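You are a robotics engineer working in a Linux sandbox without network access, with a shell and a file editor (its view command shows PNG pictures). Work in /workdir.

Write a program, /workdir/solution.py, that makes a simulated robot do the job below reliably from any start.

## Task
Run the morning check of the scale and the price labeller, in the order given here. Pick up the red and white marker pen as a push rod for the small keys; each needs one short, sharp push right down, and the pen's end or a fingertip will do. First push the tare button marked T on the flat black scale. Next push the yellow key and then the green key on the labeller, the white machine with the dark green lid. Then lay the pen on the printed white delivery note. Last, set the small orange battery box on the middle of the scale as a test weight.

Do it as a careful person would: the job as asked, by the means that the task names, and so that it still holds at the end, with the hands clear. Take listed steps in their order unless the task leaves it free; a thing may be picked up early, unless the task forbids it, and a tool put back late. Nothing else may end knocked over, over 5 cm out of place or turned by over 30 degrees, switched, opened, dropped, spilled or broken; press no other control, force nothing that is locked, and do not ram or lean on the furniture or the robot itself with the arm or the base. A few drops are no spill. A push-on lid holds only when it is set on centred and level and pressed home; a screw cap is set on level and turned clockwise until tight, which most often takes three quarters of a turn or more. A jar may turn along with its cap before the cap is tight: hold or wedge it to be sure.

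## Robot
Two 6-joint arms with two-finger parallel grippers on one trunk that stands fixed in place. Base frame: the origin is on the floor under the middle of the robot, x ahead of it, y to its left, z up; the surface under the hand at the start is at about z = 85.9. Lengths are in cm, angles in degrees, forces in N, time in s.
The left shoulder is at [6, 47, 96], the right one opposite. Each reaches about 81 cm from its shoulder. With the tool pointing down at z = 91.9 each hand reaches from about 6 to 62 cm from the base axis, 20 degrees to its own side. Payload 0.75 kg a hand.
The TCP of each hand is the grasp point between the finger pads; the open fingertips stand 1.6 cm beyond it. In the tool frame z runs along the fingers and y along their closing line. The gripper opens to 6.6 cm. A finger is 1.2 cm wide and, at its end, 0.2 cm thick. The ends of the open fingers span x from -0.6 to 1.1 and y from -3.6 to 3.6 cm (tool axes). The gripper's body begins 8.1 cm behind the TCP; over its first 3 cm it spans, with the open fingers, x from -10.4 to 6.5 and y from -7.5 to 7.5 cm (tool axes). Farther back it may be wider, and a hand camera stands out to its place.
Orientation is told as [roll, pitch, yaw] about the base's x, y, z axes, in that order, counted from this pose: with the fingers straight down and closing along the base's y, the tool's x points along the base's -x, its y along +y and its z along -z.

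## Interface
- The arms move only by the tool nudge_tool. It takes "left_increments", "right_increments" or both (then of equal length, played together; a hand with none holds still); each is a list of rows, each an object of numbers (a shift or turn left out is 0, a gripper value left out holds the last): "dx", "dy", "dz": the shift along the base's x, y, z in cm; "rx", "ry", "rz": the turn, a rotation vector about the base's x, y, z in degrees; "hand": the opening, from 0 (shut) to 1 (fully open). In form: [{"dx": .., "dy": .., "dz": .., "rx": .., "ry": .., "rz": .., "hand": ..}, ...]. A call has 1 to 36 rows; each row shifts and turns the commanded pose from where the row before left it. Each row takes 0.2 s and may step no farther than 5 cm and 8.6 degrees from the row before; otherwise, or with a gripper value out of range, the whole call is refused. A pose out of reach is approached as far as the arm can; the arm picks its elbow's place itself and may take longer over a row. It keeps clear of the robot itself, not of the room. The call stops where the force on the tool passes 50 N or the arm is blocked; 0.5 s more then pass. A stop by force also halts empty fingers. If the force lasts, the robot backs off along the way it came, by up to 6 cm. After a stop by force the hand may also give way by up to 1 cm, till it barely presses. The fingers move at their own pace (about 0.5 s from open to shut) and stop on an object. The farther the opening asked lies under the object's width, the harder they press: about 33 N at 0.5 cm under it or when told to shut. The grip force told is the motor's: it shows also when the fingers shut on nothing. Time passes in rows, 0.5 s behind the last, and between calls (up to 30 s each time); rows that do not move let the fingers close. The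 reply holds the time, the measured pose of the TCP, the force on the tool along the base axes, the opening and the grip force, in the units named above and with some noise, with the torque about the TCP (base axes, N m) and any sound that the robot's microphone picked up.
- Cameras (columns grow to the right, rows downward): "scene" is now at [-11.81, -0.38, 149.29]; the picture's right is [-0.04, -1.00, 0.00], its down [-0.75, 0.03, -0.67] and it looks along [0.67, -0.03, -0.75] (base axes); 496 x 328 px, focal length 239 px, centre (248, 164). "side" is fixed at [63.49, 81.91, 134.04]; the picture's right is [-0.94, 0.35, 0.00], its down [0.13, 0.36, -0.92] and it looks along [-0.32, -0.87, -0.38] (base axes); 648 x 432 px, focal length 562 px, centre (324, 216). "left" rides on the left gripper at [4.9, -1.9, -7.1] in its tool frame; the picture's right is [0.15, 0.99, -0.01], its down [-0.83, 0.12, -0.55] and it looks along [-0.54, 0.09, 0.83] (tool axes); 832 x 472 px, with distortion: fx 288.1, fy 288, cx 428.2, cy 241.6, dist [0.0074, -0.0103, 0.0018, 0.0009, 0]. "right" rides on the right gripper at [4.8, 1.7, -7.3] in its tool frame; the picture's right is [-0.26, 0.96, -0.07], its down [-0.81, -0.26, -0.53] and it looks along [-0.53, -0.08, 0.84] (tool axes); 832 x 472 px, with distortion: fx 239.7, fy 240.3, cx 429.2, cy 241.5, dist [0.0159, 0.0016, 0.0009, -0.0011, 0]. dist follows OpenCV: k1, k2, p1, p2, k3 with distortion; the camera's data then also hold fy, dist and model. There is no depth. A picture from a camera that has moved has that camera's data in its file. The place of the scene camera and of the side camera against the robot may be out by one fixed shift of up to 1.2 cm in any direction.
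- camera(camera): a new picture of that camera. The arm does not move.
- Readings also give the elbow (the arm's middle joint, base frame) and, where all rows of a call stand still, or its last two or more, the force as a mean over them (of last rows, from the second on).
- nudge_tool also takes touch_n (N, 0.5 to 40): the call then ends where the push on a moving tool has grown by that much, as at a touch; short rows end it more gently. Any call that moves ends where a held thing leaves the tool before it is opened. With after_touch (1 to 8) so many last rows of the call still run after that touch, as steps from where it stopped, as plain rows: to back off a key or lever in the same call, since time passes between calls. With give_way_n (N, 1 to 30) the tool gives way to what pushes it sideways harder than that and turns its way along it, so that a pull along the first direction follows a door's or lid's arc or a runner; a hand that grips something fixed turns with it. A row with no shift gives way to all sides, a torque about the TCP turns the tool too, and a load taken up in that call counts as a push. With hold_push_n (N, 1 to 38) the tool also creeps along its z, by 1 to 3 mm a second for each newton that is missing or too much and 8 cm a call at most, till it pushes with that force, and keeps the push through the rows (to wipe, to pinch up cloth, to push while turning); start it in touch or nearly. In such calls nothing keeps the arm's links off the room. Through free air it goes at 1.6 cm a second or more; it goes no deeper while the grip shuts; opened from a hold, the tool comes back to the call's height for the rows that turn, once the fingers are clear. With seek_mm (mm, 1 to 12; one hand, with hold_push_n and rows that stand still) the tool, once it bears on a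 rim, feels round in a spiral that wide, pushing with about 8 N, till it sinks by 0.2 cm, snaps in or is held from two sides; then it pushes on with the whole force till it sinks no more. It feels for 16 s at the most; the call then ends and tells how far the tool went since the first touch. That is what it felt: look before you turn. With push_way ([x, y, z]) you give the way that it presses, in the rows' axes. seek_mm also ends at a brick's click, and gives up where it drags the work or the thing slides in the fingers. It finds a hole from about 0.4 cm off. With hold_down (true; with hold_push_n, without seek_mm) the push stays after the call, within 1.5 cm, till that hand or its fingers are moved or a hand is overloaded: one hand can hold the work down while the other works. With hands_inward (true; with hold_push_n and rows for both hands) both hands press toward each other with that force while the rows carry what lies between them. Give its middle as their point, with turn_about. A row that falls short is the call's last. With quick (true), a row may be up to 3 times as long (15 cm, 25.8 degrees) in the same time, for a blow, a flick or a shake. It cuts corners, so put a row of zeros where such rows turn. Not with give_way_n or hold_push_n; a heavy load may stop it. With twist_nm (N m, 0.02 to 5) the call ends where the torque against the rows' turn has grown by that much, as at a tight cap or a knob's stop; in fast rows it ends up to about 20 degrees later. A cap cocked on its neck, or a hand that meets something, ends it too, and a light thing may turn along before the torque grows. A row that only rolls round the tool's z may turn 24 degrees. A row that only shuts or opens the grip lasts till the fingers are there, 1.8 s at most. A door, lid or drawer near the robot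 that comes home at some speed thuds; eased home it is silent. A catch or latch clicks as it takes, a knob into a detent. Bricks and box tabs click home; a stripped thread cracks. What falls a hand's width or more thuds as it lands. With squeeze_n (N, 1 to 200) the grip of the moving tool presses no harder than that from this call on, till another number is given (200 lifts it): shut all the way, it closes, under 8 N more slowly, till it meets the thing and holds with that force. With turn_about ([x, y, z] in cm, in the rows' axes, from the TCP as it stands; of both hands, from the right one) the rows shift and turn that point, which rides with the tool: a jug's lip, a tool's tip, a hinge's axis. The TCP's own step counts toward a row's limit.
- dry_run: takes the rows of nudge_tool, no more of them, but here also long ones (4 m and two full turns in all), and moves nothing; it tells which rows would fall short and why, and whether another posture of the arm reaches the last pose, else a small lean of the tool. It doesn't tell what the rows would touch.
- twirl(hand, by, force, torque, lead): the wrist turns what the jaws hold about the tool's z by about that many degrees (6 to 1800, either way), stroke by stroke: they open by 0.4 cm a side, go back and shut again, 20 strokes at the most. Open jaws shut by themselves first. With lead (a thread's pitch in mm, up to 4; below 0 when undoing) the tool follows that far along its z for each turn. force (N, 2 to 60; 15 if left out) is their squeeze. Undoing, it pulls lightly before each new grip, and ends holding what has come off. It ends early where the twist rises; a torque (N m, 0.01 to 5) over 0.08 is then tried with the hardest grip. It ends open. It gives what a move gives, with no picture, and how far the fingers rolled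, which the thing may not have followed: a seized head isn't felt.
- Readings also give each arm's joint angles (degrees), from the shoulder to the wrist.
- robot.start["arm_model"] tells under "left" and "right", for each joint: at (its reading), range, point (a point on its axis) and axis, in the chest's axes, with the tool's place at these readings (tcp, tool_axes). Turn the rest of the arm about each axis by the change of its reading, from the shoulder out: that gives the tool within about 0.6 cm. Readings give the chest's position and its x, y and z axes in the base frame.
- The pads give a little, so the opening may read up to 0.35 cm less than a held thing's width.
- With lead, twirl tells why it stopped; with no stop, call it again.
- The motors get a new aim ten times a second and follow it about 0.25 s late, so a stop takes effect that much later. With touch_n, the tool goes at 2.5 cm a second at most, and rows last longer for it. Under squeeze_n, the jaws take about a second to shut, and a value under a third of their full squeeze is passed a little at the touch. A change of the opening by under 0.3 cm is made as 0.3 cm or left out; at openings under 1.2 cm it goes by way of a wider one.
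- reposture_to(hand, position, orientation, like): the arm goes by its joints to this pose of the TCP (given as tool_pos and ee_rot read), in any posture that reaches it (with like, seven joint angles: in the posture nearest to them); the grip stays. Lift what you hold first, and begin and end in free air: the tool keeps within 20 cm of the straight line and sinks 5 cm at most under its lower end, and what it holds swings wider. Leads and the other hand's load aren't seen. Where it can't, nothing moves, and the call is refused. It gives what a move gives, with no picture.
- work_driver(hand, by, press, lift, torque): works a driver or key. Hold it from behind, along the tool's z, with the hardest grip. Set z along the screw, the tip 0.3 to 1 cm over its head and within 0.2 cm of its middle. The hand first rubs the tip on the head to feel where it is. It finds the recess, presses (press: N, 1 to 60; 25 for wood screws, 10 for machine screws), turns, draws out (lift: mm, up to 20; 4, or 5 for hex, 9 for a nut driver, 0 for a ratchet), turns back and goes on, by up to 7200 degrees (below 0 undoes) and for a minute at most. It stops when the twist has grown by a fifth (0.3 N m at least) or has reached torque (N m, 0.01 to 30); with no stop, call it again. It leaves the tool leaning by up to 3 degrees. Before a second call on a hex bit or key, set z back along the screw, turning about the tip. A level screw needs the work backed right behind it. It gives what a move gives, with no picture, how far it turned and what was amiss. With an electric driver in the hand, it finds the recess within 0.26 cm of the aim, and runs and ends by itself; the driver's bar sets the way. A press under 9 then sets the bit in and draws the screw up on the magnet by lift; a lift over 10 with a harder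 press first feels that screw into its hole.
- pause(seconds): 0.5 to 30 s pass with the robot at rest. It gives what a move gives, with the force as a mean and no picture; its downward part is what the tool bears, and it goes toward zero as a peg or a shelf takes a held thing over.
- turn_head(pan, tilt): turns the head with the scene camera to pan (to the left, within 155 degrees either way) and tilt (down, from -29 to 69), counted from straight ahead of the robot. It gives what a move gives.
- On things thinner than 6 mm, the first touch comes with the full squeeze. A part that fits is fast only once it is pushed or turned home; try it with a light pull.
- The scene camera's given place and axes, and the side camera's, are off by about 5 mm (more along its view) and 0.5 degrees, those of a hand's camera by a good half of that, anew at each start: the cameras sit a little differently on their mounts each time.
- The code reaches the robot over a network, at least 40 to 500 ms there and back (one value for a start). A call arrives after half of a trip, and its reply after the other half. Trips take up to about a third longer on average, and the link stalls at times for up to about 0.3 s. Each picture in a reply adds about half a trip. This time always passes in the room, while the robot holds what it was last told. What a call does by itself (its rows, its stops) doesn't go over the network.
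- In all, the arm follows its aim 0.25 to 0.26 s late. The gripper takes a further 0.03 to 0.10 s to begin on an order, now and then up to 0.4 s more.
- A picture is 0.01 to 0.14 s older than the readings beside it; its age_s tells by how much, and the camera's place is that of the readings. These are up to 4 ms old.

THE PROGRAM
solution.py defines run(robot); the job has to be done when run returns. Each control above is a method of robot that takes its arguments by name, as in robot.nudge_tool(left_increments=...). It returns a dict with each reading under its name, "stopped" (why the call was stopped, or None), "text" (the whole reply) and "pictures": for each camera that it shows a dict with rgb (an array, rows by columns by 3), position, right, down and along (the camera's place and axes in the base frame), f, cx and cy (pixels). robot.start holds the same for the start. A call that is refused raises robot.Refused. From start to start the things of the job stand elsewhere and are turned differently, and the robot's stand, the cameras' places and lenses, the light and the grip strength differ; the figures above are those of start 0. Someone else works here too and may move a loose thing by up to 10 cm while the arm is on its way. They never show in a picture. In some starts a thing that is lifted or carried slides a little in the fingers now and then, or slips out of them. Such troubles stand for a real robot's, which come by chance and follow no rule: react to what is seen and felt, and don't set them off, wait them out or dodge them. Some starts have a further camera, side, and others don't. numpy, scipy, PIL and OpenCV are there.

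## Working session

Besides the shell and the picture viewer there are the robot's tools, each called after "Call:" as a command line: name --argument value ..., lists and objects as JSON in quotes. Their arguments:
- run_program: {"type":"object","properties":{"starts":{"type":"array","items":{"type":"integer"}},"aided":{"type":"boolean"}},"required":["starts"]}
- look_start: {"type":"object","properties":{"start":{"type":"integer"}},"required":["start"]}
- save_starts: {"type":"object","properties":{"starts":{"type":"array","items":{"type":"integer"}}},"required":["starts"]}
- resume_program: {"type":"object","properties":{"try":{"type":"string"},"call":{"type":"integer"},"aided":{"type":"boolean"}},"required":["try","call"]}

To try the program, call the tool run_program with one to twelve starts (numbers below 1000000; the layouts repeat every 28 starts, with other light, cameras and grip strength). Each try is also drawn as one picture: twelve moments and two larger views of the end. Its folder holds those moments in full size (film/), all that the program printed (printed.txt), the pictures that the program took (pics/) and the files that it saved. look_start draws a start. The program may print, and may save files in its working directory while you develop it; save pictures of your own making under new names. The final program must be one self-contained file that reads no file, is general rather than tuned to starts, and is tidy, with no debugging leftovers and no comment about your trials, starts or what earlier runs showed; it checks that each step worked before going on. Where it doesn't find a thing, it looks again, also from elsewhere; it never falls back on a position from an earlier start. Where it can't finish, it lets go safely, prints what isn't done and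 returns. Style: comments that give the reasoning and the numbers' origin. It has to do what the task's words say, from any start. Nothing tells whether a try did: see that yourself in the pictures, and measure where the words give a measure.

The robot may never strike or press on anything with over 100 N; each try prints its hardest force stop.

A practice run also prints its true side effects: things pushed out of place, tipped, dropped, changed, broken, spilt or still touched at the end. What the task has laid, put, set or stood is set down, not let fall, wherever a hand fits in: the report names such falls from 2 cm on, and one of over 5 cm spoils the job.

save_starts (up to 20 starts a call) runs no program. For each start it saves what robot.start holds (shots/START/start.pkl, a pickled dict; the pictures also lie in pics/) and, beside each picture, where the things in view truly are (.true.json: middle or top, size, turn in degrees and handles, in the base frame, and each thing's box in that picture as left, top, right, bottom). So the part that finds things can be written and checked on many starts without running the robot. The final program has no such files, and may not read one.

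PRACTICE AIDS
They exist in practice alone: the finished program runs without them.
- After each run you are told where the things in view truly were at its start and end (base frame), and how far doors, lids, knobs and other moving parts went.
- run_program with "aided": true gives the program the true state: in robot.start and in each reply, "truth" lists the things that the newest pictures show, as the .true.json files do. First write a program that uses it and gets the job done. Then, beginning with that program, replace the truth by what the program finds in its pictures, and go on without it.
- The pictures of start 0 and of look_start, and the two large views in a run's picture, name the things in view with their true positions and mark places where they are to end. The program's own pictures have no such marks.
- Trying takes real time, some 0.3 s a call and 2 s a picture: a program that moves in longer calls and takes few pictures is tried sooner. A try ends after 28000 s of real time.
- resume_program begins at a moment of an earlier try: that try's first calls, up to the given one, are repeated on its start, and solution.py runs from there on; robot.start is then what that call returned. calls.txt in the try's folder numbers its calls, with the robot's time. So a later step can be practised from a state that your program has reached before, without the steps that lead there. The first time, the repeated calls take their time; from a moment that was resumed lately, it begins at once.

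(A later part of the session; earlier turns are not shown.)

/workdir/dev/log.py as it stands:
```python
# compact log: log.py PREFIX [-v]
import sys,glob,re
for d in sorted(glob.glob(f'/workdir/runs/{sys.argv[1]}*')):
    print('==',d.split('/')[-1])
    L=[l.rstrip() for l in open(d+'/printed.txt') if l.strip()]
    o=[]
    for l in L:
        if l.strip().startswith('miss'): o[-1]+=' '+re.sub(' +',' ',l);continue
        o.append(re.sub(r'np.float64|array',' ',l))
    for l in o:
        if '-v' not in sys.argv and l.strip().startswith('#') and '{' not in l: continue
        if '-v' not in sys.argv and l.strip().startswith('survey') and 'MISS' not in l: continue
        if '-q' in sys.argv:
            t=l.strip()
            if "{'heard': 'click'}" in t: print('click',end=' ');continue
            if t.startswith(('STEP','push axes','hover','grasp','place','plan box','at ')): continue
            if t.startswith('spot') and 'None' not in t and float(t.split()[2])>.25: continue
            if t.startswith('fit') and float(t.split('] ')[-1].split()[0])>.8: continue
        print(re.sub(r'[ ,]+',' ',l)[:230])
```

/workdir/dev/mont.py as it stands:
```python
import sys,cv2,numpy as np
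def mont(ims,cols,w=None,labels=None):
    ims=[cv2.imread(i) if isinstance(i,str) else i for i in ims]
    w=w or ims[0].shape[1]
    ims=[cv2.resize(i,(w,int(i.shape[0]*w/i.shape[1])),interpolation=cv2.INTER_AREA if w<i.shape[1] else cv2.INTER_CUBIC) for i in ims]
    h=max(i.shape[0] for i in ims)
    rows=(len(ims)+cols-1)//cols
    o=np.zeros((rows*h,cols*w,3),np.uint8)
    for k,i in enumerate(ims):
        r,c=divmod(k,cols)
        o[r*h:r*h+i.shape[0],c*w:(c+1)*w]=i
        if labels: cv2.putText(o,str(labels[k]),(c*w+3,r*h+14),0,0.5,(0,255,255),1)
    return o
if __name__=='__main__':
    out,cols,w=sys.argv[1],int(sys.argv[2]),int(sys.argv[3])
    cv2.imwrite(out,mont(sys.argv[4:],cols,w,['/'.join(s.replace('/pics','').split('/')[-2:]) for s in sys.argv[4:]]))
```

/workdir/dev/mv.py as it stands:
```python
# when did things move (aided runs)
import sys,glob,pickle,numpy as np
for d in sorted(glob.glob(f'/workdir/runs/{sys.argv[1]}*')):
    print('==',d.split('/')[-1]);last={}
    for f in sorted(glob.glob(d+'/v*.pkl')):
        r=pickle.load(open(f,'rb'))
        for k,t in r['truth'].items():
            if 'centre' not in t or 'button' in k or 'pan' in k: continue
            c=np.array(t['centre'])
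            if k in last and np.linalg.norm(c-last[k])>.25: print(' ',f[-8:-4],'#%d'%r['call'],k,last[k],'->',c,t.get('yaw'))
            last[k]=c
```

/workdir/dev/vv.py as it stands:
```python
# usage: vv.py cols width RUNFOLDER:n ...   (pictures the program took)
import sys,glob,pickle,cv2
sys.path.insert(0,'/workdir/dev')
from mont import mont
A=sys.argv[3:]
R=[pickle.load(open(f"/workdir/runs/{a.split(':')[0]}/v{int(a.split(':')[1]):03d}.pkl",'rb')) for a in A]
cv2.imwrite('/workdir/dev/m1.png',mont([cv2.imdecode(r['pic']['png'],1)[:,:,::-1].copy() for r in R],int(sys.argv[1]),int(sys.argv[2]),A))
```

Call:
run_program --starts '[128,129,130,131,132,133,135,136,137,138,139,115]' --aided true

```text
start 128: the program ran to its end; ended at 162 s after 93 calls; force stops 0; side effects: none; picture: runs/024_start128/film.png
truly, at the start (base frame, cm): marker pen middle [34.9, 29.2, 87.3], turned 62.0 degrees; kitchen scale tare button middle [51.9, -12.5, 88.3], slid to -0.0 (shut 0.0, open 0.2); clear key middle [63.4, -3.5, 96.6], slid to -0.0 (shut 0.0, open 0.2); print key middle [63.1, 2.0, 96.6], slid to -0.0 (shut 0.0, open 0.2); delivery note middle [52.1, 37.6, 86.4], turned -115.0 degrees; battery box middle [31.4, 11.9, 88.4], turned -79.0 degrees; kitchen scale pan top [43.1, -4.8, 88.2], turned 21.0 degrees; kitchen scale middle [43.7, -6.5, 87.3], turned 21.0 degrees; right bench drawer middle [44.5, -24.0, 74.5], slid to 0.0 (shut 0.0, open 33.0)
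truly, at the end (base frame, cm): marker pen middle [52.2, 37.7, 87.3], turned 27.0 degrees; kitchen scale tare button middle [52.0, -12.5, 88.3], slid to -0.0 (shut 0.0, open 0.2); clear key middle [63.4, -3.5, 96.6], slid to -0.0 (shut 0.0, open 0.2); print key middle [63.1, 2.0, 96.6], slid to -0.0 (shut 0.0, open 0.2); delivery note middle [51.8, 38.1, 86.4], turned -114.0 degrees; battery box middle [42.8, -6.0, 90.2]; kitchen scale pan top [43.1, -4.8, 88.2], turned 21.0 degrees; bathroom cleaner bottle middle [55.2, 70.1, 89.9], turned -160.0 degrees; left bench drawer middle [40.4, 51.9, 74.5], slid to 0.0 (shut 0.0, open 33.0)
truly, parts that move: kitchen scale tare button slides from 0 (shut) to 2 (open) mm: -0 at the start, -0 to -0 on the way, -0 at the end; clear key slides from 0 (shut) to 2 (open) mm: -0 at the start, -0 to -0 on the way, -0 at the end; print key slides from 0 (shut) to 2 (open) mm: -0 at the start, -0 to -0 on the way, -0 at the end; right bench drawer slides from 0 (shut) to 330 (open) mm: 0 at the start, 0 to 0 on the way, 0 at the end; left bench drawer slides from 0 (shut) to 330 (open) mm: 0 at the start, 0 to 0 on the way, 0 at the end; labeller roll lid turns from 0 (shut) to 105 (open) degrees: -0 at the start, -0 to -0 on the way, -0 at the end

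start 129: the program ran to its end; ended at 170 s after 95 calls; force stops 0; side effects: none; picture: runs/024_start129/film.png
truly, at the start (base frame, cm): marker pen middle [51.6, 28.7, 87.5], turned 177.0 degrees; kitchen scale tare button middle [54.7, -30.7, 88.5], slid to -0.0 (shut 0.0, open 0.2); clear key middle [67.3, -23.2, 96.8], slid to -0.0 (shut 0.0, open 0.2); print key middle [67.5, -17.7, 96.8], slid to -0.0 (shut 0.0, open 0.2); delivery note middle [62.2, 16.7, 86.6], turned -179.0 degrees; battery box middle [40.3, 4.0, 88.6], turned 112.0 degrees; kitchen scale pan top [47.5, -21.4, 88.4], turned 10.0 degrees; kitchen scale middle [47.8, -23.2, 87.5], turned 10.0 degrees
truly, at the end (base frame, cm): marker pen middle [63.1, 18.6, 87.5], turned 152.0 degrees; kitchen scale tare button middle [54.8, -30.7, 88.5], slid to -0.0 (shut 0.0, open 0.2); clear key middle [67.3, -23.2, 96.8], slid to -0.0 (shut 0.0, open 0.2); print key middle [67.5, -17.7, 96.8], slid to -0.0 (shut 0.0, open 0.2); delivery note middle [62.8, 17.8, 86.6], turned -179.0 degrees; battery box middle [47.5, -21.8, 90.4]; kitchen scale pan top [47.6, -21.4, 88.4], turned 10.0 degrees; kitchen scale middle [47.9, -23.2, 87.5], turned 10.0 degrees; right bench drawer middle [46.7, -42.0, 74.7], slid to 0.0 (shut 0.0, open 33.0)
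truly, parts that move: kitchen scale tare button slides from 0 (shut) to 2 (open) mm: -0 at the start, -0 to -0 on the way, -0 at the end; clear key slides from 0 (shut) to 2 (open) mm: -0 at the start, -0 to -0 on the way, -0 at the end; print key slides from 0 (shut) to 2 (open) mm: -0 at the start, -0 to -0 on the way, -0 at the end; right bench drawer slides from 0 (shut) to 330 (open) mm: 0 at the start, 0 to 0 on the way, 0 at the end; left bench drawer slides from 0 (shut) to 330 (open) mm: 0 at the start, 0 to 0 on the way, 0 at the end; labeller roll lid turns from 0 (shut) to 105 (open) degrees: -0 at the start, -0 to -0 on the way, -0 at the end

start 130: the program ran to its end; ended at 370 s after 160 calls; force stops 0; side effects: none; picture: runs/024_start130/film.png
truly, at the start (base frame, cm): marker pen middle [40.3, 36.0, 86.1], turned 137.0 degrees; kitchen scale tare button middle [51.9, -15.6, 87.1], slid to -0.0 (shut 0.0, open 0.2); clear key middle [64.6, -2.4, 95.4], slid to -0.0 (shut 0.0, open 0.2); print key middle [63.9, 3.1, 95.4], slid to -0.0 (shut 0.0, open 0.2); delivery note middle [55.1, 29.5, 85.2], turned 102.0 degrees; battery box middle [48.8, 13.7, 87.2], turned 173.0 degrees; kitchen scale pan top [46.4, -5.2, 87.0], turned 0.0 degrees; kitchen scale middle [46.4, -7.0, 86.1], turned 0.0 degrees
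truly, at the end (base frame, cm): marker pen middle [52.8, 29.8, 86.1], turned 62.0 degrees; kitchen scale tare button middle [51.9, -15.6, 87.1], slid to -0.0 (shut 0.0, open 0.2); clear key middle [64.6, -2.4, 95.4], slid to -0.0 (shut 0.0, open 0.2); print key middle [63.9, 3.1, 95.4], slid to -0.0 (shut 0.0, open 0.2); delivery note middle [52.2, 30.8, 85.2], turned 105.0 degrees; battery box middle [48.8, 13.7, 87.2], turned 173.0 degrees; kitchen scale pan top [46.4, -5.2, 87.0], turned 0.0 degrees; bathroom cleaner bottle middle [52.7, 71.0, 88.7], turned -146.0 degrees; left bench drawer middle [38.0, 51.3, 73.3], slid to 0.0 (shut 0.0, open 33.0)
truly, parts that move: kitchen scale tare button slides from 0 (shut) to 2 (open) mm: -0 at the start, -0 to -0 on the way, -0 at the end; clear key slides from 0 (shut) to 2 (open) mm: -0 at the start, -0 to -0 on the way, -0 at the end; print key slides from 0 (shut) to 2 (open) mm: -0 at the start, -0 to -0 on the way, -0 at the end; left bench drawer slides from 0 (shut) to 330 (open) mm: 0 at the start, 0 to 0 on the way, 0 at the end; right bench drawer slides from 0 (shut) to 330 (open) mm: 0 at the start, 0 to 0 on the way, 0 at the end; labeller roll lid turns from 0 (shut) to 105 (open) degrees: -0 at the start, -0 to -0 on the way, -0 at the end

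start 131: the program ran to its end; ended at 168 s after 88 calls; force stops 0; side effects: none; picture: runs/024_start131/film.png
truly, at the start (base frame, cm): marker pen middle [39.8, 23.8, 87.3], turned 7.0 degrees; kitchen scale tare button middle [51.0, -17.0, 88.3], slid to -0.0 (shut 0.0, open 0.2); clear key middle [63.3, -7.8, 96.6], slid to -0.0 (shut 0.0, open 0.2); print key middle [62.8, -2.3, 96.6], slid to -0.0 (shut 0.0, open 0.2); delivery note middle [55.2, 25.5, 86.4], turned 99.0 degrees; battery box middle [55.4, 9.0, 88.4], turned -152.0 degrees; kitchen scale pan top [42.1, -9.3, 88.2], turned 21.0 degrees; kitchen scale middle [42.8, -11.0, 87.3], turned 21.0 degrees
truly, at the end (base frame, cm): marker pen middle [54.7, 27.6, 87.3], turned -37.0 degrees; kitchen scale tare button middle [51.2, -16.9, 88.3], slid to -0.0 (shut 0.0, open 0.2); clear key middle [63.3, -7.8, 96.6], slid to -0.0 (shut 0.0, open 0.2); print key middle [62.8, -2.3, 96.6], slid to -0.0 (shut 0.0, open 0.2); delivery note middle [54.7, 25.0, 86.4], turned 98.0 degrees; battery box middle [42.4, -8.7, 90.2]; kitchen scale pan top [42.2, -9.3, 88.2], turned 22.0 degrees; bathroom cleaner bottle middle [52.9, 65.3, 89.9], turned -138.0 degrees; grey tote middle [56.8, 68.8, 91.9], turned -48.0 degrees; left bench drawer middle [38.1, 46.5, 74.5], slid to 0.0 (shut 0.0, open 33.0)
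truly, parts that move: kitchen scale tare button slides from 0 (shut) to 2 (open) mm: -0 at the start, -0 to -0 on the way, -0 at the end; clear key slides from 0 (shut) to 2 (open) mm: -0 at the start, -0 to -0 on the way, -0 at the end; print key slides from 0 (shut) to 2 (open) mm: -0 at the start, -0 to -0 on the way, -0 at the end; left bench drawer slides from 0 (shut) to 330 (open) mm: 0 at the start, 0 to 0 on the way, 0 at the end; labeller roll lid turns from 0 (shut) to 105 (open) degrees: -0 at the start, -0 to -0 on the way, -0 at the end; right bench drawer slides from 0 (shut) to 330 (open) mm: 0 at the start, 0 to 0 on the way, 0 at the end

start 132: the program ran to its end; ended at 220 s after 112 calls; force stops 0; side effects: none; picture: runs/024_start132/film.png
truly, at the start (base frame, cm): marker pen middle [40.0, 34.3, 87.4], turned 111.0 degrees; kitchen scale tare button middle [48.2, -18.1, 88.4], slid to -0.0 (shut 0.0, open 0.2); clear key middle [59.9, -8.2, 96.6], slid to -0.0 (shut 0.0, open 0.2); print key middle [59.9, -2.7, 96.6], slid to -0.0 (shut 0.0, open 0.2); delivery note middle [53.2, 28.2, 86.5], turned -90.0 degrees; battery box middle [30.1, 22.4, 88.5], turned 10.0 degrees; kitchen scale pan top [41.6, -8.4, 88.3], turned 6.0 degrees; kitchen scale middle [41.8, -10.2, 87.4], turned 6.0 degrees; price labeller middle [64.8, -11.7, 97.2], turned -89.0 degrees; labeller roll lid middle [68.6, -5.6, 97.1], turned to -0.0 degrees (shut 0.0, open 105.0)
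truly, at the end (base frame, cm): marker pen middle [53.7, 29.2, 87.4], turned 118.0 degrees; kitchen scale tare button middle [48.2, -18.1, 88.4], slid to -0.0 (shut 0.0, open 0.2); clear key middle [59.9, -8.2, 96.6], slid to -0.0 (shut 0.0, open 0.2); print key middle [59.9, -2.7, 96.6], slid to -0.0 (shut 0.0, open 0.2); delivery note middle [53.1, 28.2, 86.5], turned -90.0 degrees; battery box middle [41.0, -8.5, 90.3]; kitchen scale pan top [41.6, -8.4, 88.3], turned 6.0 degrees; bathroom cleaner bottle middle [55.3, 67.6, 89.9], turned 174.0 degrees; left bench drawer middle [39.5, 48.1, 74.5], slid to 0.0 (shut 0.0, open 33.0)
truly, parts that move: kitchen scale tare button slides from 0 (shut) to 2 (open) mm: -0 at the start, -0 to -0 on the way, -0 at the end; clear key slides from 0 (shut) to 2 (open) mm: -0 at the start, -0 to -0 on the way, -0 at the end; print key slides from 0 (shut) to 2 (open) mm: -0 at the start, -0 to -0 on the way, -0 at the end; labeller roll lid turns from 0 (shut) to 105 (open) degrees: -0 at the start, -0 to -0 on the way, -0 at the end; left bench drawer slides from 0 (shut) to 330 (open) mm: 0 at the start, 0 to 0 on the way, 0 at the end; right bench drawer slides from 0 (shut) to 330 (open) mm: 0 at the start, 0 to 0 on the way, 0 at the end

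start 133: the program ran to its end; ended at 155 s after 88 calls; force stops 0; side effects: none; picture: runs/024_start133/film.png
truly, at the start (base frame, cm): marker pen middle [39.5, 39.3, 87.4], turned 106.0 degrees; kitchen scale tare button middle [45.5, -18.6, 88.4], slid to -0.0 (shut 0.0, open 0.2); clear key middle [58.1, -8.3, 96.7], slid to -0.0 (shut 0.0, open 0.2); print key middle [58.0, -2.8, 96.7], slid to -0.0 (shut 0.0, open 0.2); delivery note middle [52.4, 22.5, 86.5], turned 105.0 degrees; battery box middle [34.3, 22.4, 88.5], turned 159.0 degrees; kitchen scale pan top [39.1, -8.7, 88.3], turned 5.0 degrees; kitchen scale middle [39.3, -10.5, 87.4], turned 5.0 degrees; price labeller middle [63.0, -11.8, 97.3], turned -89.0 degrees; labeller roll lid middle [66.7, -5.7, 97.1], turned to -0.0 degrees (shut 0.0, open 105.0); right bench drawer middle [38.3, -28.1, 74.6], slid to 0.0 (shut 0.0, open 33.0); boxed bulb middle [67.3, 26.6, 92.3], turned -86.0 degrees
truly, at the end (base frame, cm): marker pen middle [52.6, 22.4, 87.4], turned 145.0 degrees; kitchen scale tare button middle [45.6, -18.5, 88.4], slid to -0.0 (shut 0.0, open 0.2); clear key middle [58.1, -8.3, 96.7], slid to -0.0 (shut 0.0, open 0.2); print key middle [58.0, -2.8, 96.7], slid to -0.0 (shut 0.0, open 0.2); delivery note middle [52.4, 22.5, 86.5], turned 105.0 degrees; battery box middle [39.7, -9.0, 90.3]; kitchen scale pan top [39.2, -8.7, 88.3], turned 5.0 degrees; left bench drawer middle [37.5, 47.9, 74.6], slid to 0.0 (shut 0.0, open 33.0)
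truly, parts that move: kitchen scale tare button slides from 0 (shut) to 2 (open) mm: -0 at the start, -0 to -0 on the way, -0 at the end; clear key slides from 0 (shut) to 2 (open) mm: -0 at the start, -0 to -0 on the way, -0 at the end; print key slides from 0 (shut) to 2 (open) mm: -0 at the start, -0 to -0 on the way, -0 at the end; labeller roll lid turns from 0 (shut) to 105 (open) degrees: -0 at the start, -0 to -0 on the way, -0 at the end; right bench drawer slides from 0 (shut) to 330 (open) mm: 0 at the start, 0 to 0 on the way, 0 at the end; left bench drawer slides from 0 (shut) to 330 (open) mm: 0 at the start, 0 to 0 on the way, 0 at the end

start 135: the program ran to its end; ended at 173 s after 93 calls; force stops 0; side effects: none; picture: runs/024_start135/film.png
truly, at the start (base frame, cm): marker pen middle [31.2, 38.3, 87.0], turned 110.0 degrees; kitchen scale tare button middle [48.3, -15.3, 88.0], slid to -0.0 (shut 0.0, open 0.2); clear key middle [61.9, -7.0, 96.3], slid to -0.0 (shut 0.0, open 0.2); print key middle [62.0, -1.5, 96.3], slid to -0.0 (shut 0.0, open 0.2); delivery note middle [53.0, 31.1, 86.1], turned 116.0 degrees; battery box middle [33.1, 18.2, 88.1], turned 8.0 degrees; kitchen scale pan top [41.5, -5.7, 87.9], turned 8.0 degrees; kitchen scale middle [41.7, -7.5, 87.0], turned 8.0 degrees; price labeller middle [66.7, -10.5, 96.8], turned -90.0 degrees; right bench drawer middle [41.8, -26.3, 74.1], slid to 0.0 (shut 0.0, open 33.0)
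truly, at the end (base frame, cm): marker pen middle [53.2, 31.1, 87.0], turned 148.0 degrees; kitchen scale tare button middle [48.3, -15.3, 88.0], slid to -0.0 (shut 0.0, open 0.2); clear key middle [61.9, -7.0, 96.3], slid to -0.0 (shut 0.0, open 0.2); print key middle [62.0, -1.5, 96.3], slid to -0.0 (shut 0.0, open 0.2); delivery note middle [52.8, 30.7, 86.1], turned 116.0 degrees; battery box middle [41.6, -5.5, 89.9]; kitchen scale pan top [41.5, -5.7, 87.9], turned 8.0 degrees; left bench drawer middle [42.4, 49.7, 74.1], slid to 0.0 (shut 0.0, open 33.0)
truly, parts that move: kitchen scale tare button slides from 0 (shut) to 2 (open) mm: -0 at the start, -0 to -0 on the way, -0 at the end; clear key slides from 0 (shut) to 2 (open) mm: -0 at the start, -0 to -0 on the way, -0 at the end; print key slides from 0 (shut) to 2 (open) mm: -0 at the start, -0 to -0 on the way, -0 at the end; right bench drawer slides from 0 (shut) to 330 (open) mm: 0 at the start, 0 to 0 on the way, 0 at the end; left bench drawer slides from 0 (shut) to 330 (open) mm: 0 at the start, 0 to 0 on the way, 0 at the end; labeller roll lid turns from 0 (shut) to 105 (open) degrees: -0 at the start, -0 to -0 on the way, -0 at the end

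start 136: the program ran to its end; ended at 208 s after 107 calls; force stops 0; side effects: none; picture: runs/024_start136/film.png
truly, at the start (base frame, cm): marker pen middle [34.3, 44.6, 87.0], turned -176.0 degrees; kitchen scale tare button middle [44.5, -17.5, 88.0], slid to -0.0 (shut 0.0, open 0.2); clear key middle [58.8, -7.6, 96.2], slid to -0.0 (shut 0.0, open 0.2); print key middle [58.6, -2.1, 96.2], slid to -0.0 (shut 0.0, open 0.2); delivery note middle [51.1, 26.2, 86.1], turned 112.0 degrees; battery box middle [28.2, 6.6, 88.1], turned 30.0 degrees; kitchen scale pan top [39.4, -7.0, 87.9], turned -2.0 degrees; kitchen scale middle [39.3, -8.8, 87.0], turned -2.0 degrees; price labeller middle [63.8, -10.9, 96.8], turned -88.0 degrees; labeller roll lid middle [67.4, -4.7, 96.7], turned to -0.0 degrees (shut 0.0, open 105.0); boxed bulb middle [67.7, 25.9, 91.8], turned -127.0 degrees; right bench drawer middle [39.7, -27.9, 74.1], slid to 0.0 (shut 0.0, open 33.0)
truly, at the end (base frame, cm): marker pen middle [51.2, 26.4, 87.0], turned 132.0 degrees; kitchen scale tare button middle [44.5, -17.5, 88.0], slid to -0.0 (shut 0.0, open 0.2); clear key middle [58.8, -7.6, 96.2], slid to -0.0 (shut 0.0, open 0.2); print key middle [58.6, -2.1, 96.2], slid to -0.0 (shut 0.0, open 0.2); delivery note middle [51.1, 26.2, 86.1], turned 112.0 degrees; battery box middle [39.5, -7.0, 89.9]; kitchen scale pan top [39.4, -7.0, 87.9], turned -2.0 degrees; bathroom cleaner cap middle [57.7, 61.7, 89.5], turned -178.0 degrees; left bench drawer middle [36.6, 48.0, 74.1], slid to 0.0 (shut 0.0, open 33.0)
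truly, parts that move: kitchen scale tare button slides from 0 (shut) to 2 (open) mm: -0 at the start, -0 to -0 on the way, -0 at the end; clear key slides from 0 (shut) to 2 (open) mm: -0 at the start, -0 to -0 on the way, -0 at the end; print key slides from 0 (shut) to 2 (open) mm: -0 at the start, -0 to -0 on the way, -0 at the end; labeller roll lid turns from 0 (shut) to 105 (open) degrees: -0 at the start, -0 to -0 on the way, -0 at the end; right bench drawer slides from 0 (shut) to 330 (open) mm: 0 at the start, 0 to 0 on the way, 0 at the end; left bench drawer slides from 0 (shut) to 330 (open) mm: 0 at the start, 0 to 0 on the way, 0 at the end

start 137: the program ran to its end; ended at 172 s after 90 calls; force stops 0; side effects: none; picture: runs/024_start137/film.png
truly, at the start (base frame, cm): marker pen middle [35.1, 16.5, 87.7], turned -142.0 degrees; kitchen scale tare button middle [50.7, -22.0, 88.7], slid to -0.0 (shut 0.0, open 0.2); clear key middle [64.2, -12.4, 97.0], slid to -0.0 (shut 0.0, open 0.2); print key middle [64.0, -6.9, 97.0], slid to -0.0 (shut 0.0, open 0.2); delivery note middle [52.1, 30.6, 86.8], turned -75.0 degrees; battery box middle [35.7, 4.2, 88.8], turned 72.0 degrees; kitchen scale pan top [43.7, -12.6, 88.6], turned 9.0 degrees; kitchen scale middle [44.0, -14.4, 87.7], turned 9.0 degrees
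truly, at the end (base frame, cm): marker pen middle [52.2, 32.0, 87.7], turned 136.0 degrees; kitchen scale tare button middle [50.8, -22.0, 88.7], slid to -0.0 (shut 0.0, open 0.2); clear key middle [64.2, -12.4, 97.0], slid to -0.0 (shut 0.0, open 0.2); print key middle [64.0, -6.9, 97.0], slid to -0.0 (shut 0.0, open 0.2); delivery note middle [52.1, 30.6, 86.8], turned -75.0 degrees; battery box middle [43.9, -13.1, 90.6]; kitchen scale pan top [43.5, -12.8, 88.6], turned 11.0 degrees; bathroom cleaner bottle middle [57.5, 64.9, 90.3], turned 178.0 degrees; left bench drawer middle [41.9, 43.2, 74.9], slid to 0.0 (shut 0.0, open 33.0)
truly, parts that move: kitchen scale tare button slides from 0 (shut) to 2 (open) mm: -0 at the start, -0 to -0 on the way, -0 at the end; clear key slides from 0 (shut) to 2 (open) mm: -0 at the start, -0 to -0 on the way, -0 at the end; print key slides from 0 (shut) to 2 (open) mm: -0 at the start, -0 to -0 on the way, -0 at the end; left bench drawer slides from 0 (shut) to 330 (open) mm: 0 at the start, 0 to 0 on the way, 0 at the end; labeller roll lid turns from 0 (shut) to 105 (open) degrees: -0 at the start, -0 to -0 on the way, -0 at the end; right bench drawer slides from 0 (shut) to 330 (open) mm: 0 at the start, 0 to 0 on the way, 0 at the end; order carton front flap turns from -90 (shut) to 60 (open) degrees: 6 at the start, 6 to 6 on the way, 6 at the end; order carton right flap turns from -90 (shut) to 60 (open) degrees: 5 at the start, 5 to 5 on the way, 5 at the end

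start 138: the program ran to its end; ended at 170 s after 92 calls; force stops 0; side effects: none; picture: runs/024_start138/film.png
truly, at the start (base frame, cm): marker pen middle [29.9, 25.8, 86.9], turned 62.0 degrees; kitchen scale tare button middle [49.8, -12.8, 87.9], slid to -0.0 (shut 0.0, open 0.2); clear key middle [61.9, -3.3, 96.1], slid to -0.0 (shut 0.0, open 0.2); print key middle [61.6, 2.2, 96.1], slid to -0.0 (shut 0.0, open 0.2); delivery note middle [54.6, 34.1, 86.0], turned -101.0 degrees; battery box middle [48.4, 16.4, 88.0], turned -156.0 degrees; kitchen scale pan top [42.9, -3.3, 87.8], turned 8.0 degrees; kitchen scale middle [43.2, -5.1, 86.9], turned 8.0 degrees; price labeller middle [66.9, -6.5, 96.7], turned -87.0 degrees; right bench drawer middle [43.0, -23.8, 74.0], slid to 0.0 (shut 0.0, open 33.0)
truly, at the end (base frame, cm): marker pen middle [54.4, 34.4, 87.0], turned 41.0 degrees; kitchen scale tare button middle [49.9, -12.7, 87.9], slid to -0.0 (shut 0.0, open 0.2); clear key middle [61.9, -3.3, 96.1], slid to -0.0 (shut 0.0, open 0.2); print key middle [61.6, 2.2, 96.1], slid to -0.0 (shut 0.0, open 0.2); delivery note middle [54.6, 34.1, 86.0], turned -101.0 degrees; battery box middle [42.5, -3.9, 89.8]; kitchen scale pan top [42.9, -3.3, 87.8], turned 9.0 degrees; left bench drawer middle [39.0, 52.1, 74.0], slid to 0.0 (shut 0.0, open 33.0)
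truly, parts that move: kitchen scale tare button slides from 0 (shut) to 2 (open) mm: -0 at the start, -0 to -0 on the way, -0 at the end; clear key slides from 0 (shut) to 2 (open) mm: -0 at the start, -0 to -0 on the way, -0 at the end; print key slides from 0 (shut) to 2 (open) mm: -0 at the start, -0 to -0 on the way, -0 at the end; right bench drawer slides from 0 (shut) to 330 (open) mm: 0 at the start, 0 to 0 on the way, 0 at the end; left bench drawer slides from 0 (shut) to 330 (open) mm: 0 at the start, 0 to 0 on the way, 0 at the end; labeller roll lid turns from 0 (shut) to 105 (open) degrees: -0 at the start, -0 to -0 on the way, -0 at the end

start 139: the program ran to its end; ended at 173 s after 92 calls; force stops 0; side effects: none; picture: runs/024_start139/film.png
truly, at the start (base frame, cm): marker pen middle [39.5, 23.6, 87.0], turned -88.0 degrees; kitchen scale tare button middle [47.7, -22.8, 88.0], slid to -0.0 (shut 0.0, open 0.2); clear key middle [60.2, -15.0, 96.2], slid to -0.0 (shut 0.0, open 0.2); print key middle [60.1, -9.5, 96.2], slid to -0.0 (shut 0.0, open 0.2); delivery note middle [52.2, 13.1, 86.1], turned 89.0 degrees; battery box middle [37.4, 5.5, 88.0], turned -83.0 degrees; kitchen scale pan top [40.1, -13.8, 87.8], turned 13.0 degrees; kitchen scale middle [40.5, -15.6, 86.9], turned 13.0 degrees; price labeller middle [65.0, -18.5, 96.8], turned -90.0 degrees; labeller roll lid middle [68.8, -12.5, 96.6], turned to -0.0 degrees (shut 0.0, open 105.0)
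truly, at the end (base frame, cm): marker pen middle [52.2, 12.8, 87.0], turned -50.0 degrees; kitchen scale tare button middle [47.8, -22.8, 88.0], slid to -0.0 (shut 0.0, open 0.2); clear key middle [60.2, -15.0, 96.2], slid to -0.0 (shut 0.0, open 0.2); print key middle [60.1, -9.5, 96.2], slid to -0.0 (shut 0.0, open 0.2); delivery note middle [52.4, 12.9, 86.1], turned 89.0 degrees; battery box middle [40.4, -14.0, 89.8]; kitchen scale pan top [40.1, -13.8, 87.8], turned 13.0 degrees; bathroom cleaner cap middle [53.8, 52.0, 89.5], turned 165.0 degrees; bathroom cleaner bottle middle [56.5, 61.8, 89.5], turned 165.0 degrees; kitchen scale middle [40.5, -15.6, 86.9], turned 13.0 degrees; right bench drawer middle [40.4, -34.7, 74.1], slid to 0.0 (shut 0.0, open 33.0)
truly, parts that move: kitchen scale tare button slides from 0 (shut) to 2 (open) mm: -0 at the start, -0 to -0 on the way, -0 at the end; clear key slides from 0 (shut) to 2 (open) mm: -0 at the start, -0 to -0 on the way, -0 at the end; print key slides from 0 (shut) to 2 (open) mm: -0 at the start, -0 to -0 on the way, -0 at the end; labeller roll lid turns from 0 (shut) to 105 (open) degrees: -0 at the start, -0 to -0 on the way, -0 at the end; left bench drawer slides from 0 (shut) to 330 (open) mm: 0 at the start, 0 to 0 on the way, 0 at the end; right bench drawer slides from 0 (shut) to 330 (open) mm: 0 at the start, 0 to 0 on the way, 0 at the end

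start 115: the program ran to its end; ended at 193 s after 86 calls; force stops 0; side effects: none; picture: runs/024_start115/film.png
truly, at the start (base frame, cm): marker pen middle [36.8, 25.6, 87.3], turned 66.0 degrees; kitchen scale tare button middle [44.2, -21.3, 88.3], slid to -0.0 (shut 0.0, open 0.2); clear key middle [59.7, -10.5, 96.5], slid to -0.0 (shut 0.0, open 0.2); print key middle [59.5, -5.0, 96.5], slid to -0.0 (shut 0.0, open 0.2); delivery note middle [53.5, 36.2, 86.4], turned -77.0 degrees; battery box middle [26.8, 12.0, 88.3], turned 87.0 degrees; kitchen scale pan top [40.7, -10.1, 88.1], turned -10.0 degrees; kitchen scale middle [40.3, -11.9, 87.2], turned -10.0 degrees; price labeller middle [64.7, -13.8, 97.1], turned -88.0 degrees; labeller roll lid middle [68.3, -7.7, 96.9], turned to -0.0 degrees (shut 0.0, open 105.0)
truly, at the end (base frame, cm): marker pen middle [53.9, 37.4, 87.3], turned -39.0 degrees; clear key middle [59.7, -10.5, 96.5], slid to -0.0 (shut 0.0, open 0.2); print key middle [59.5, -5.0, 96.5], slid to -0.0 (shut 0.0, open 0.2); delivery note middle [53.5, 36.2, 86.4], turned -77.0 degrees; battery box middle [40.5, -10.4, 90.1]; kitchen scale pan top [40.7, -10.1, 88.1], turned -10.0 degrees; bathroom cleaner bottle middle [48.9, 66.1, 89.8], turned -177.0 degrees; grey tote middle [54.1, 66.3, 91.8], turned -87.0 degrees; bathroom cleaner cap middle [59.7, 56.5, 89.8], turned -177.0 degrees; left bench drawer middle [37.7, 45.2, 74.4], slid to 0.0 (shut 0.0, open 33.0); bathroom cleaner bottle middle [59.2, 66.6, 89.8], turned -177.0 degrees
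truly, parts that move: kitchen scale tare button slides from 0 (shut) to 2 (open) mm: -0 at the start, -0 to -0 on the way, -0 at the end; clear key slides from 0 (shut) to 2 (open) mm: -0 at the start, -0 to -0 on the way, -0 at the end; print key slides from 0 (shut) to 2 (open) mm: -0 at the start, -0 to -0 on the way, -0 at the end; labeller roll lid turns from 0 (shut) to 105 (open) degrees: -0 at the start, -0 to -0 on the way, -0 at the end; left bench drawer slides from 0 (shut) to 330 (open) mm: 0 at the start, 0 to 0 on the way, 0 at the end; right bench drawer slides from 0 (shut) to 330 (open) mm: 0 at the start, 0 to 0 on the way, 0 at the end
```

```bash
cd /workdir && python dev/log.py 024 -q | cut -c1-170; python dev/mv.py 024 | grep -v "battery\|marker" | cut -c1-120
```

```text
== 024_start115
 spot scale 0.22 ( ([ 40.66 -11.49 86.46]) 349 (1.8))
click click click  pen on note [ 1.8 -0.47 -0. ]
 box on scale [ 0.27 0.21 -0. ]
 pen on note [ 1.73 -0.46 -0. ]
The morning check is done.
== 024_start128
click click click  pen on note [-0.64 0.16 -0. ]
 box on scale [ 0.8 1.17 -0. ]
 pen on note [-0.41 0.21 -0. ]
The morning check is done.
== 024_start129
 spot scale 0.21 ( ([ 38.63 -23.07 86.75]) -6 (1.8))
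 fit scale [ 38.9 -23.2 86.7] -2 0.999 skew [ 0.02 0.43 -0.11] 0.42 [12 0]
Trying to push the tare button: the scale is not clearly seen.
 spot scale 0.21 ( ([ 48.25 -23.07 86.75]) 5 (1.8))
click click click  pen on note [-7.1 4.61 -0. ]
 box on scale [ 0.37 0.35 -0. ]
 pen on note [-7.47 4.57 -0. ]
The morning check is done.
== 024_start130
 spot scale 0.19 ( ([49.9 -3.56 85.4 ]) 59 (1.8))
 fit scale [44.94 -4.16 82.73] 83 0.933 skew [ 8.76 4.68 -2.02] 0.61 [23]
 fit scale [44.85 -6.3 82.59] 88 0.994 skew [-0.52 -0.09 -2.85] 0.59 [17 0]
Trying to push the tare button: the scale is not clearly seen.
 spot scale 0.24 ( ([49.44 -2.36 85.4 ]) 55 (1.8))
 fit scale [48.39 -5.27 85.43] 55 1.002 skew [ 1.54 -0.58 -0.09] 0.21 [29 0]
Trying to push the tare button: the scale is not clearly seen.
 spot scale 0.22 ( ([49.22 -0.35 85.4 ]) 56 (1.8))
 fit scale [47.5 -2.99 85.41] 52 1.001 skew [ 1.14 -0.59 -0.35] 0.21 [19]
Trying to push the tare button: the scale is not clearly seen.
click click click  pen on note [ 6.41 -7.24 -0. ]
Trying to lay the pen on the note: the pen does not lie on the note.
 pen on note [ 6.35 -6.94 -0. ]
 spot pen 0.21 ( ([60.06 36.45 85.33]) 244 (1.8))
Trying to lay the pen on the note: the fingers missed the pen.
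 pen on note [ 6.69 -6.48 -0. ]
Trying to lay the pen on the note: the fingers missed the pen.
 pen on note [ 5.13 -8.03 -0. ]
 spot pen 0.24 ( ([56.23 39.04 85.09]) 256 (1.8))
 fit pen [56.47 38.79 84.42] 241 1.0 skew [-0.07 -0.23 0.5 ] 0.43 [42 0]
Trying to lay the pen on the note: the pen is not clearly seen.
 pen on note [ 5.99 -7.59 -0. ]
 spot pen 0.24 ( ([56.38 38.55 85.09]) 252 (1.8))
Trying to lay the pen on the note: the fingers missed the pen.
Traceback (most recent call last):
 File "solution.py" line 1460 in run
 try: _run2(robot)
 ~~~~~^^^^^^^
 File "solution.py" line 1456 in run
 def run(robot): _run(_Spy(robot))
 ~~~~^^^^^^^^^^^^^
 File "solution.py" line 1418 in run
 print("Not done: " + "; ".join(title for title _ in steps) + "." if steps
 ~~~~~~~~~^^^^^^^^^^^^^^^^^^^^^^^^^^^^^
 File "solution.py" line 1418 in <genexpr>
 print("Not done: " + "; ".join(title for title _ in steps) + "." if steps
 ^^^^^^^^
ValueError: too many values to unpack (expected 2)
== 024_start131
click click click  pen on note [ 2.88 -1.06 -0. ]
 box on scale [-0.06 -0.67 -0. ]
 pen on note [ 2.85 -0.74 -0. ]
The morning check is done.
== 024_start132
click click click  pen on note [ 9.06 4.29 -0. ]
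Trying to lay the pen on the note: the pen does not lie on the note.
 pen on note [ 8.37 3.86 -0. ]
 box on scale [ 0.98 0.08 -0. ]
 pen on note [ 8.84 4.25 -0. ]
Trying to see that the pen is still on the note: the fingers missed the pen.
 pen on note [ 8.4 3.59 -0. ]
The morning check is done.
== 024_start133
 fit pen [39.44 39.16 86.39] 101 1.005 skew [-1.23 -0.07 0.04] 0.79 [47 38]
click click click  pen on note [ 6.61 5.31 -0. ]
 box on scale [-0.3 0.28 -0. ]
 pen on note [ 6.56 5.1 -0. ]
The morning check is done.
== 024_start135
click click click  pen on note [ 7.59 4.19 -0. ]
 box on scale [ 0.29 -0.22 -0. ]
 pen on note [ 7.54 3.96 -0. ]
The morning check is done.
== 024_start136
 fit pen [34.74 44.74 86.05] 181 1.001 skew [-0.37 -0.7 -0.05] 0.0 [0 0]
Trying to pick up the pen: the pen is not clearly seen.
 spot scale 0.17 ( ([43.2 -8.8 86.33]) 59 (1.8))
 fit scale [ 46.58 -10.72 86.02] 60 0.993 skew [ 2.37 -1.14 0.62] 0.17 [24]
Trying to push the tare button: the scale is not clearly seen.
 spot scale 0.25 ( ([39.22 -8.8 86.32]) -1 (1.8))
click click click  pen on note [ 8.35 3.11 -0. ]
 box on scale [ 0.1 -0.03 -0. ]
 pen on note [ 8.38 3.35 -0. ]
The morning check is done.
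== 024_start137
click click click  pen on note [ 8.49 4.35 -0. ]
 box on scale [ 0.06 0.27 -0. ]
 pen on note [ 8.45 4.36 -0. ]
The morning check is done.
== 024_start138
click click click  pen on note [ 0.08 0.5 -0. ]
 box on scale [ 0.66 0.61 -0. ]
 pen on note [ 0.03 0.44 -0. ]
The morning check is done.
== 024_start139
 spot scale 0.25 ( ([ 39.77 -15.87 86.42]) 12 (1.8))
click click click  pen on note [-0.22 -0.2 0. ]
 box on scale [ 0.22 0.21 -0. ]
 pen on note [-0.13 0.12 0. ]
The morning check is done.
== 024_start115
  v003 #10 bathroom cleaner bottle [59.2 66.6 89.8] -> [48.9 66.1 89.8] -177.0
  v010 #61 bathroom cleaner bottle [48.9 66.1 89.8] -> [59.2 66.6 89.8] -177.0
== 024_start128
  v010 #66 delivery note [52.1 37.6 86.4] -> [51.8 38.1 86.4] -114.0
== 024_start129
  v004 #23 bathroom cleaner bottle [81.2 53.1 90.1] -> [70.9 53.4 90.1] 179.0
  v005 #26 bathroom cleaner bottle [70.9 53.4 90.1] -> [81.2 53.1 90.1] 179.0
  v006 #30 bathroom cleaner bottle [81.2 53.1 90.1] -> [70.9 53.4 90.1] 179.0
  v010 #49 bathroom cleaner bottle [70.9 53.4 90.1] -> [81.2 53.1 90.1] 179.0
  v011 #51 bathroom cleaner bottle [81.2 53.1 90.1] -> [70.9 53.4 90.1] 179.0
  v012 #70 delivery note [62.2 16.7 86.6] -> [62.8 17.8 86.6] -179.0
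  v012 #70 bathroom cleaner bottle [70.9 53.4 90.1] -> [81.2 53.1 90.1] 179.0
== 024_start130
  v021 #99 bathroom cleaner bottle [52.7 71.  88.7] -> [61.2 76.9 88.7] -146.0
  v022 #110 delivery note [55.1 29.5 85.2] -> [53.9 29.9 85.2] 104.0
  v022 #110 bathroom cleaner bottle [61.2 76.9 88.7] -> [52.7 71.  88.7] -146.0
  v025 #118 bathroom cleaner bottle [52.7 71.  88.7] -> [61.2 76.9 88.7] -146.0
  v026 #132 delivery note [53.9 29.9 85.2] -> [52.9 30.5 85.2] 105.0
  v026 #132 bathroom cleaner bottle [61.2 76.9 88.7] -> [52.7 71.  88.7] -146.0
  v029 #140 bathroom cleaner bottle [52.7 71.  88.7] -> [61.2 76.9 88.7] -146.0
  v030 #143 bathroom cleaner bottle [61.2 76.9 88.7] -> [52.7 71.  88.7] -146.0
  v033 #151 bathroom cleaner bottle [52.7 71.  88.7] -> [61.2 76.9 88.7] -146.0
== 024_start131
  v010 #63 delivery note [55.2 25.5 86.4] -> [54.7 25.  86.4] 98.0
== 024_start132
  v002 #7 bathroom cleaner bottle [55.3 67.6 89.9] -> [65.6 66.5 89.9] 174.0
  v004 #24 bathroom cleaner bottle [65.6 66.5 89.9] -> [55.3 67.6 89.9] 174.0
  v010 #66 bathroom cleaner cap [64.6 56.5 89.9] -> [54.3 57.5 89.9] 174.0
  v016 #95 bathroom cleaner bottle [55.3 67.6 89.9] -> [65.6 66.5 89.9] 174.0
  v016 #95 bathroom cleaner cap [54.3 57.5 89.9] -> [64.6 56.5 89.9] 174.0
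  v018 #112 bathroom cleaner bottle [65.6 66.5 89.9] -> [55.3 67.6 89.9] 174.0
  v018 #112 bathroom cleaner cap [64.6 56.5 89.9] -> [54.3 57.5 89.9] 174.0
== 024_start133
  v004 #24 bathroom cleaner bottle [69.5 70.2 90. ] -> [59.2 70.1 90. ] -179.0
  v010 #62 bathroom cleaner bottle [59.2 70.1 90. ] -> [69.5 70.2 90. ] -179.0
  v010 #62 bathroom cleaner cap [69.6 60.1 90. ] -> [59.3 60.  90. ] -179.0
== 024_start135
  v006 #35 bathroom cleaner cap [61.2 60.8 89.5] -> [71.5 60.1 89.5] 176.0
  v007 #37 bathroom cleaner cap [71.5 60.1 89.5] -> [61.2 60.8 89.5] 176.0
  v008 #44 bathroom cleaner cap [61.2 60.8 89.5] -> [71.5 60.1 89.5] 176.0
  v010 #68 delivery note [53.  31.1 86.1] -> [52.8 30.7 86.1] 116.0
  v010 #68 bathroom cleaner cap [71.5 60.1 89.5] -> [61.2 60.8 89.5] 176.0
== 024_start136
  v003 #10 bathroom cleaner bottle [57.4 71.8 89.5] -> [67.7 72.2 89.5] -178.0
  v004 #13 bathroom cleaner bottle [67.7 72.2 89.5] -> [57.4 71.8 89.5] -178.0
  v005 #16 bathroom cleaner cap [68.  62.  89.5] -> [57.7 61.7 89.5] -178.0
  v006 #19 bathroom cleaner bottle [57.4 71.8 89.5] -> [67.7 72.2 89.5] -178.0
  v007 #34 bathroom cleaner bottle [67.7 72.2 89.5] -> [57.4 71.8 89.5] -178.0
  v008 #37 bathroom cleaner bottle [57.4 71.8 89.5] -> [67.7 72.2 89.5] -178.0
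  v010 #43 bathroom cleaner bottle [67.7 72.2 89.5] -> [57.4 71.8 89.5] -178.0
  v011 #51 bathroom cleaner bottle [57.4 71.8 89.5] -> [67.7 72.2 89.5] -178.0
  v012 #53 bathroom cleaner bottle [67.7 72.2 89.5] -> [57.4 71.8 89.5] -178.0
  v013 #60 bathroom cleaner cap [57.7 61.7 89.5] -> [68.  62.  89.5] -178.0
  v015 #80 bathroom cleaner bottle [57.4 71.8 89.5] -> [67.7 72.2 89.5] -178.0
  v015 #80 bathroom cleaner cap [68.  62.  89.5] -> [57.7 61.7 89.5] -178.0
== 024_start137
== 024_start138
== 024_start139
  v002 #7 bathroom cleaner cap [53.8 52.  89.5] -> [63.7 49.3 89.5] 165.0
  v002 #7 bathroom cleaner bottle [56.5 61.8 89.5] -> [66.4 59.1 89.5] 165.0
  v003 #10 bathroom cleaner bottle [66.4 59.1 89.5] -> [56.5 61.8 89.5] 165.0
  v010 #66 delivery note [52.2 13.1 86.1] -> [52.4 12.9 86.1] 89.0
  v010 #66 bathroom cleaner cap [63.7 49.3 89.5] -> [53.8 52.  89.5] 165.0
```

```bash
cd /workdir && python dev/vv.py 3 480 024_start115:4 024_start129:4 024_start130:4 024_start130:7 024_start136:7 024_start139:4
```

```text
(no output)
```

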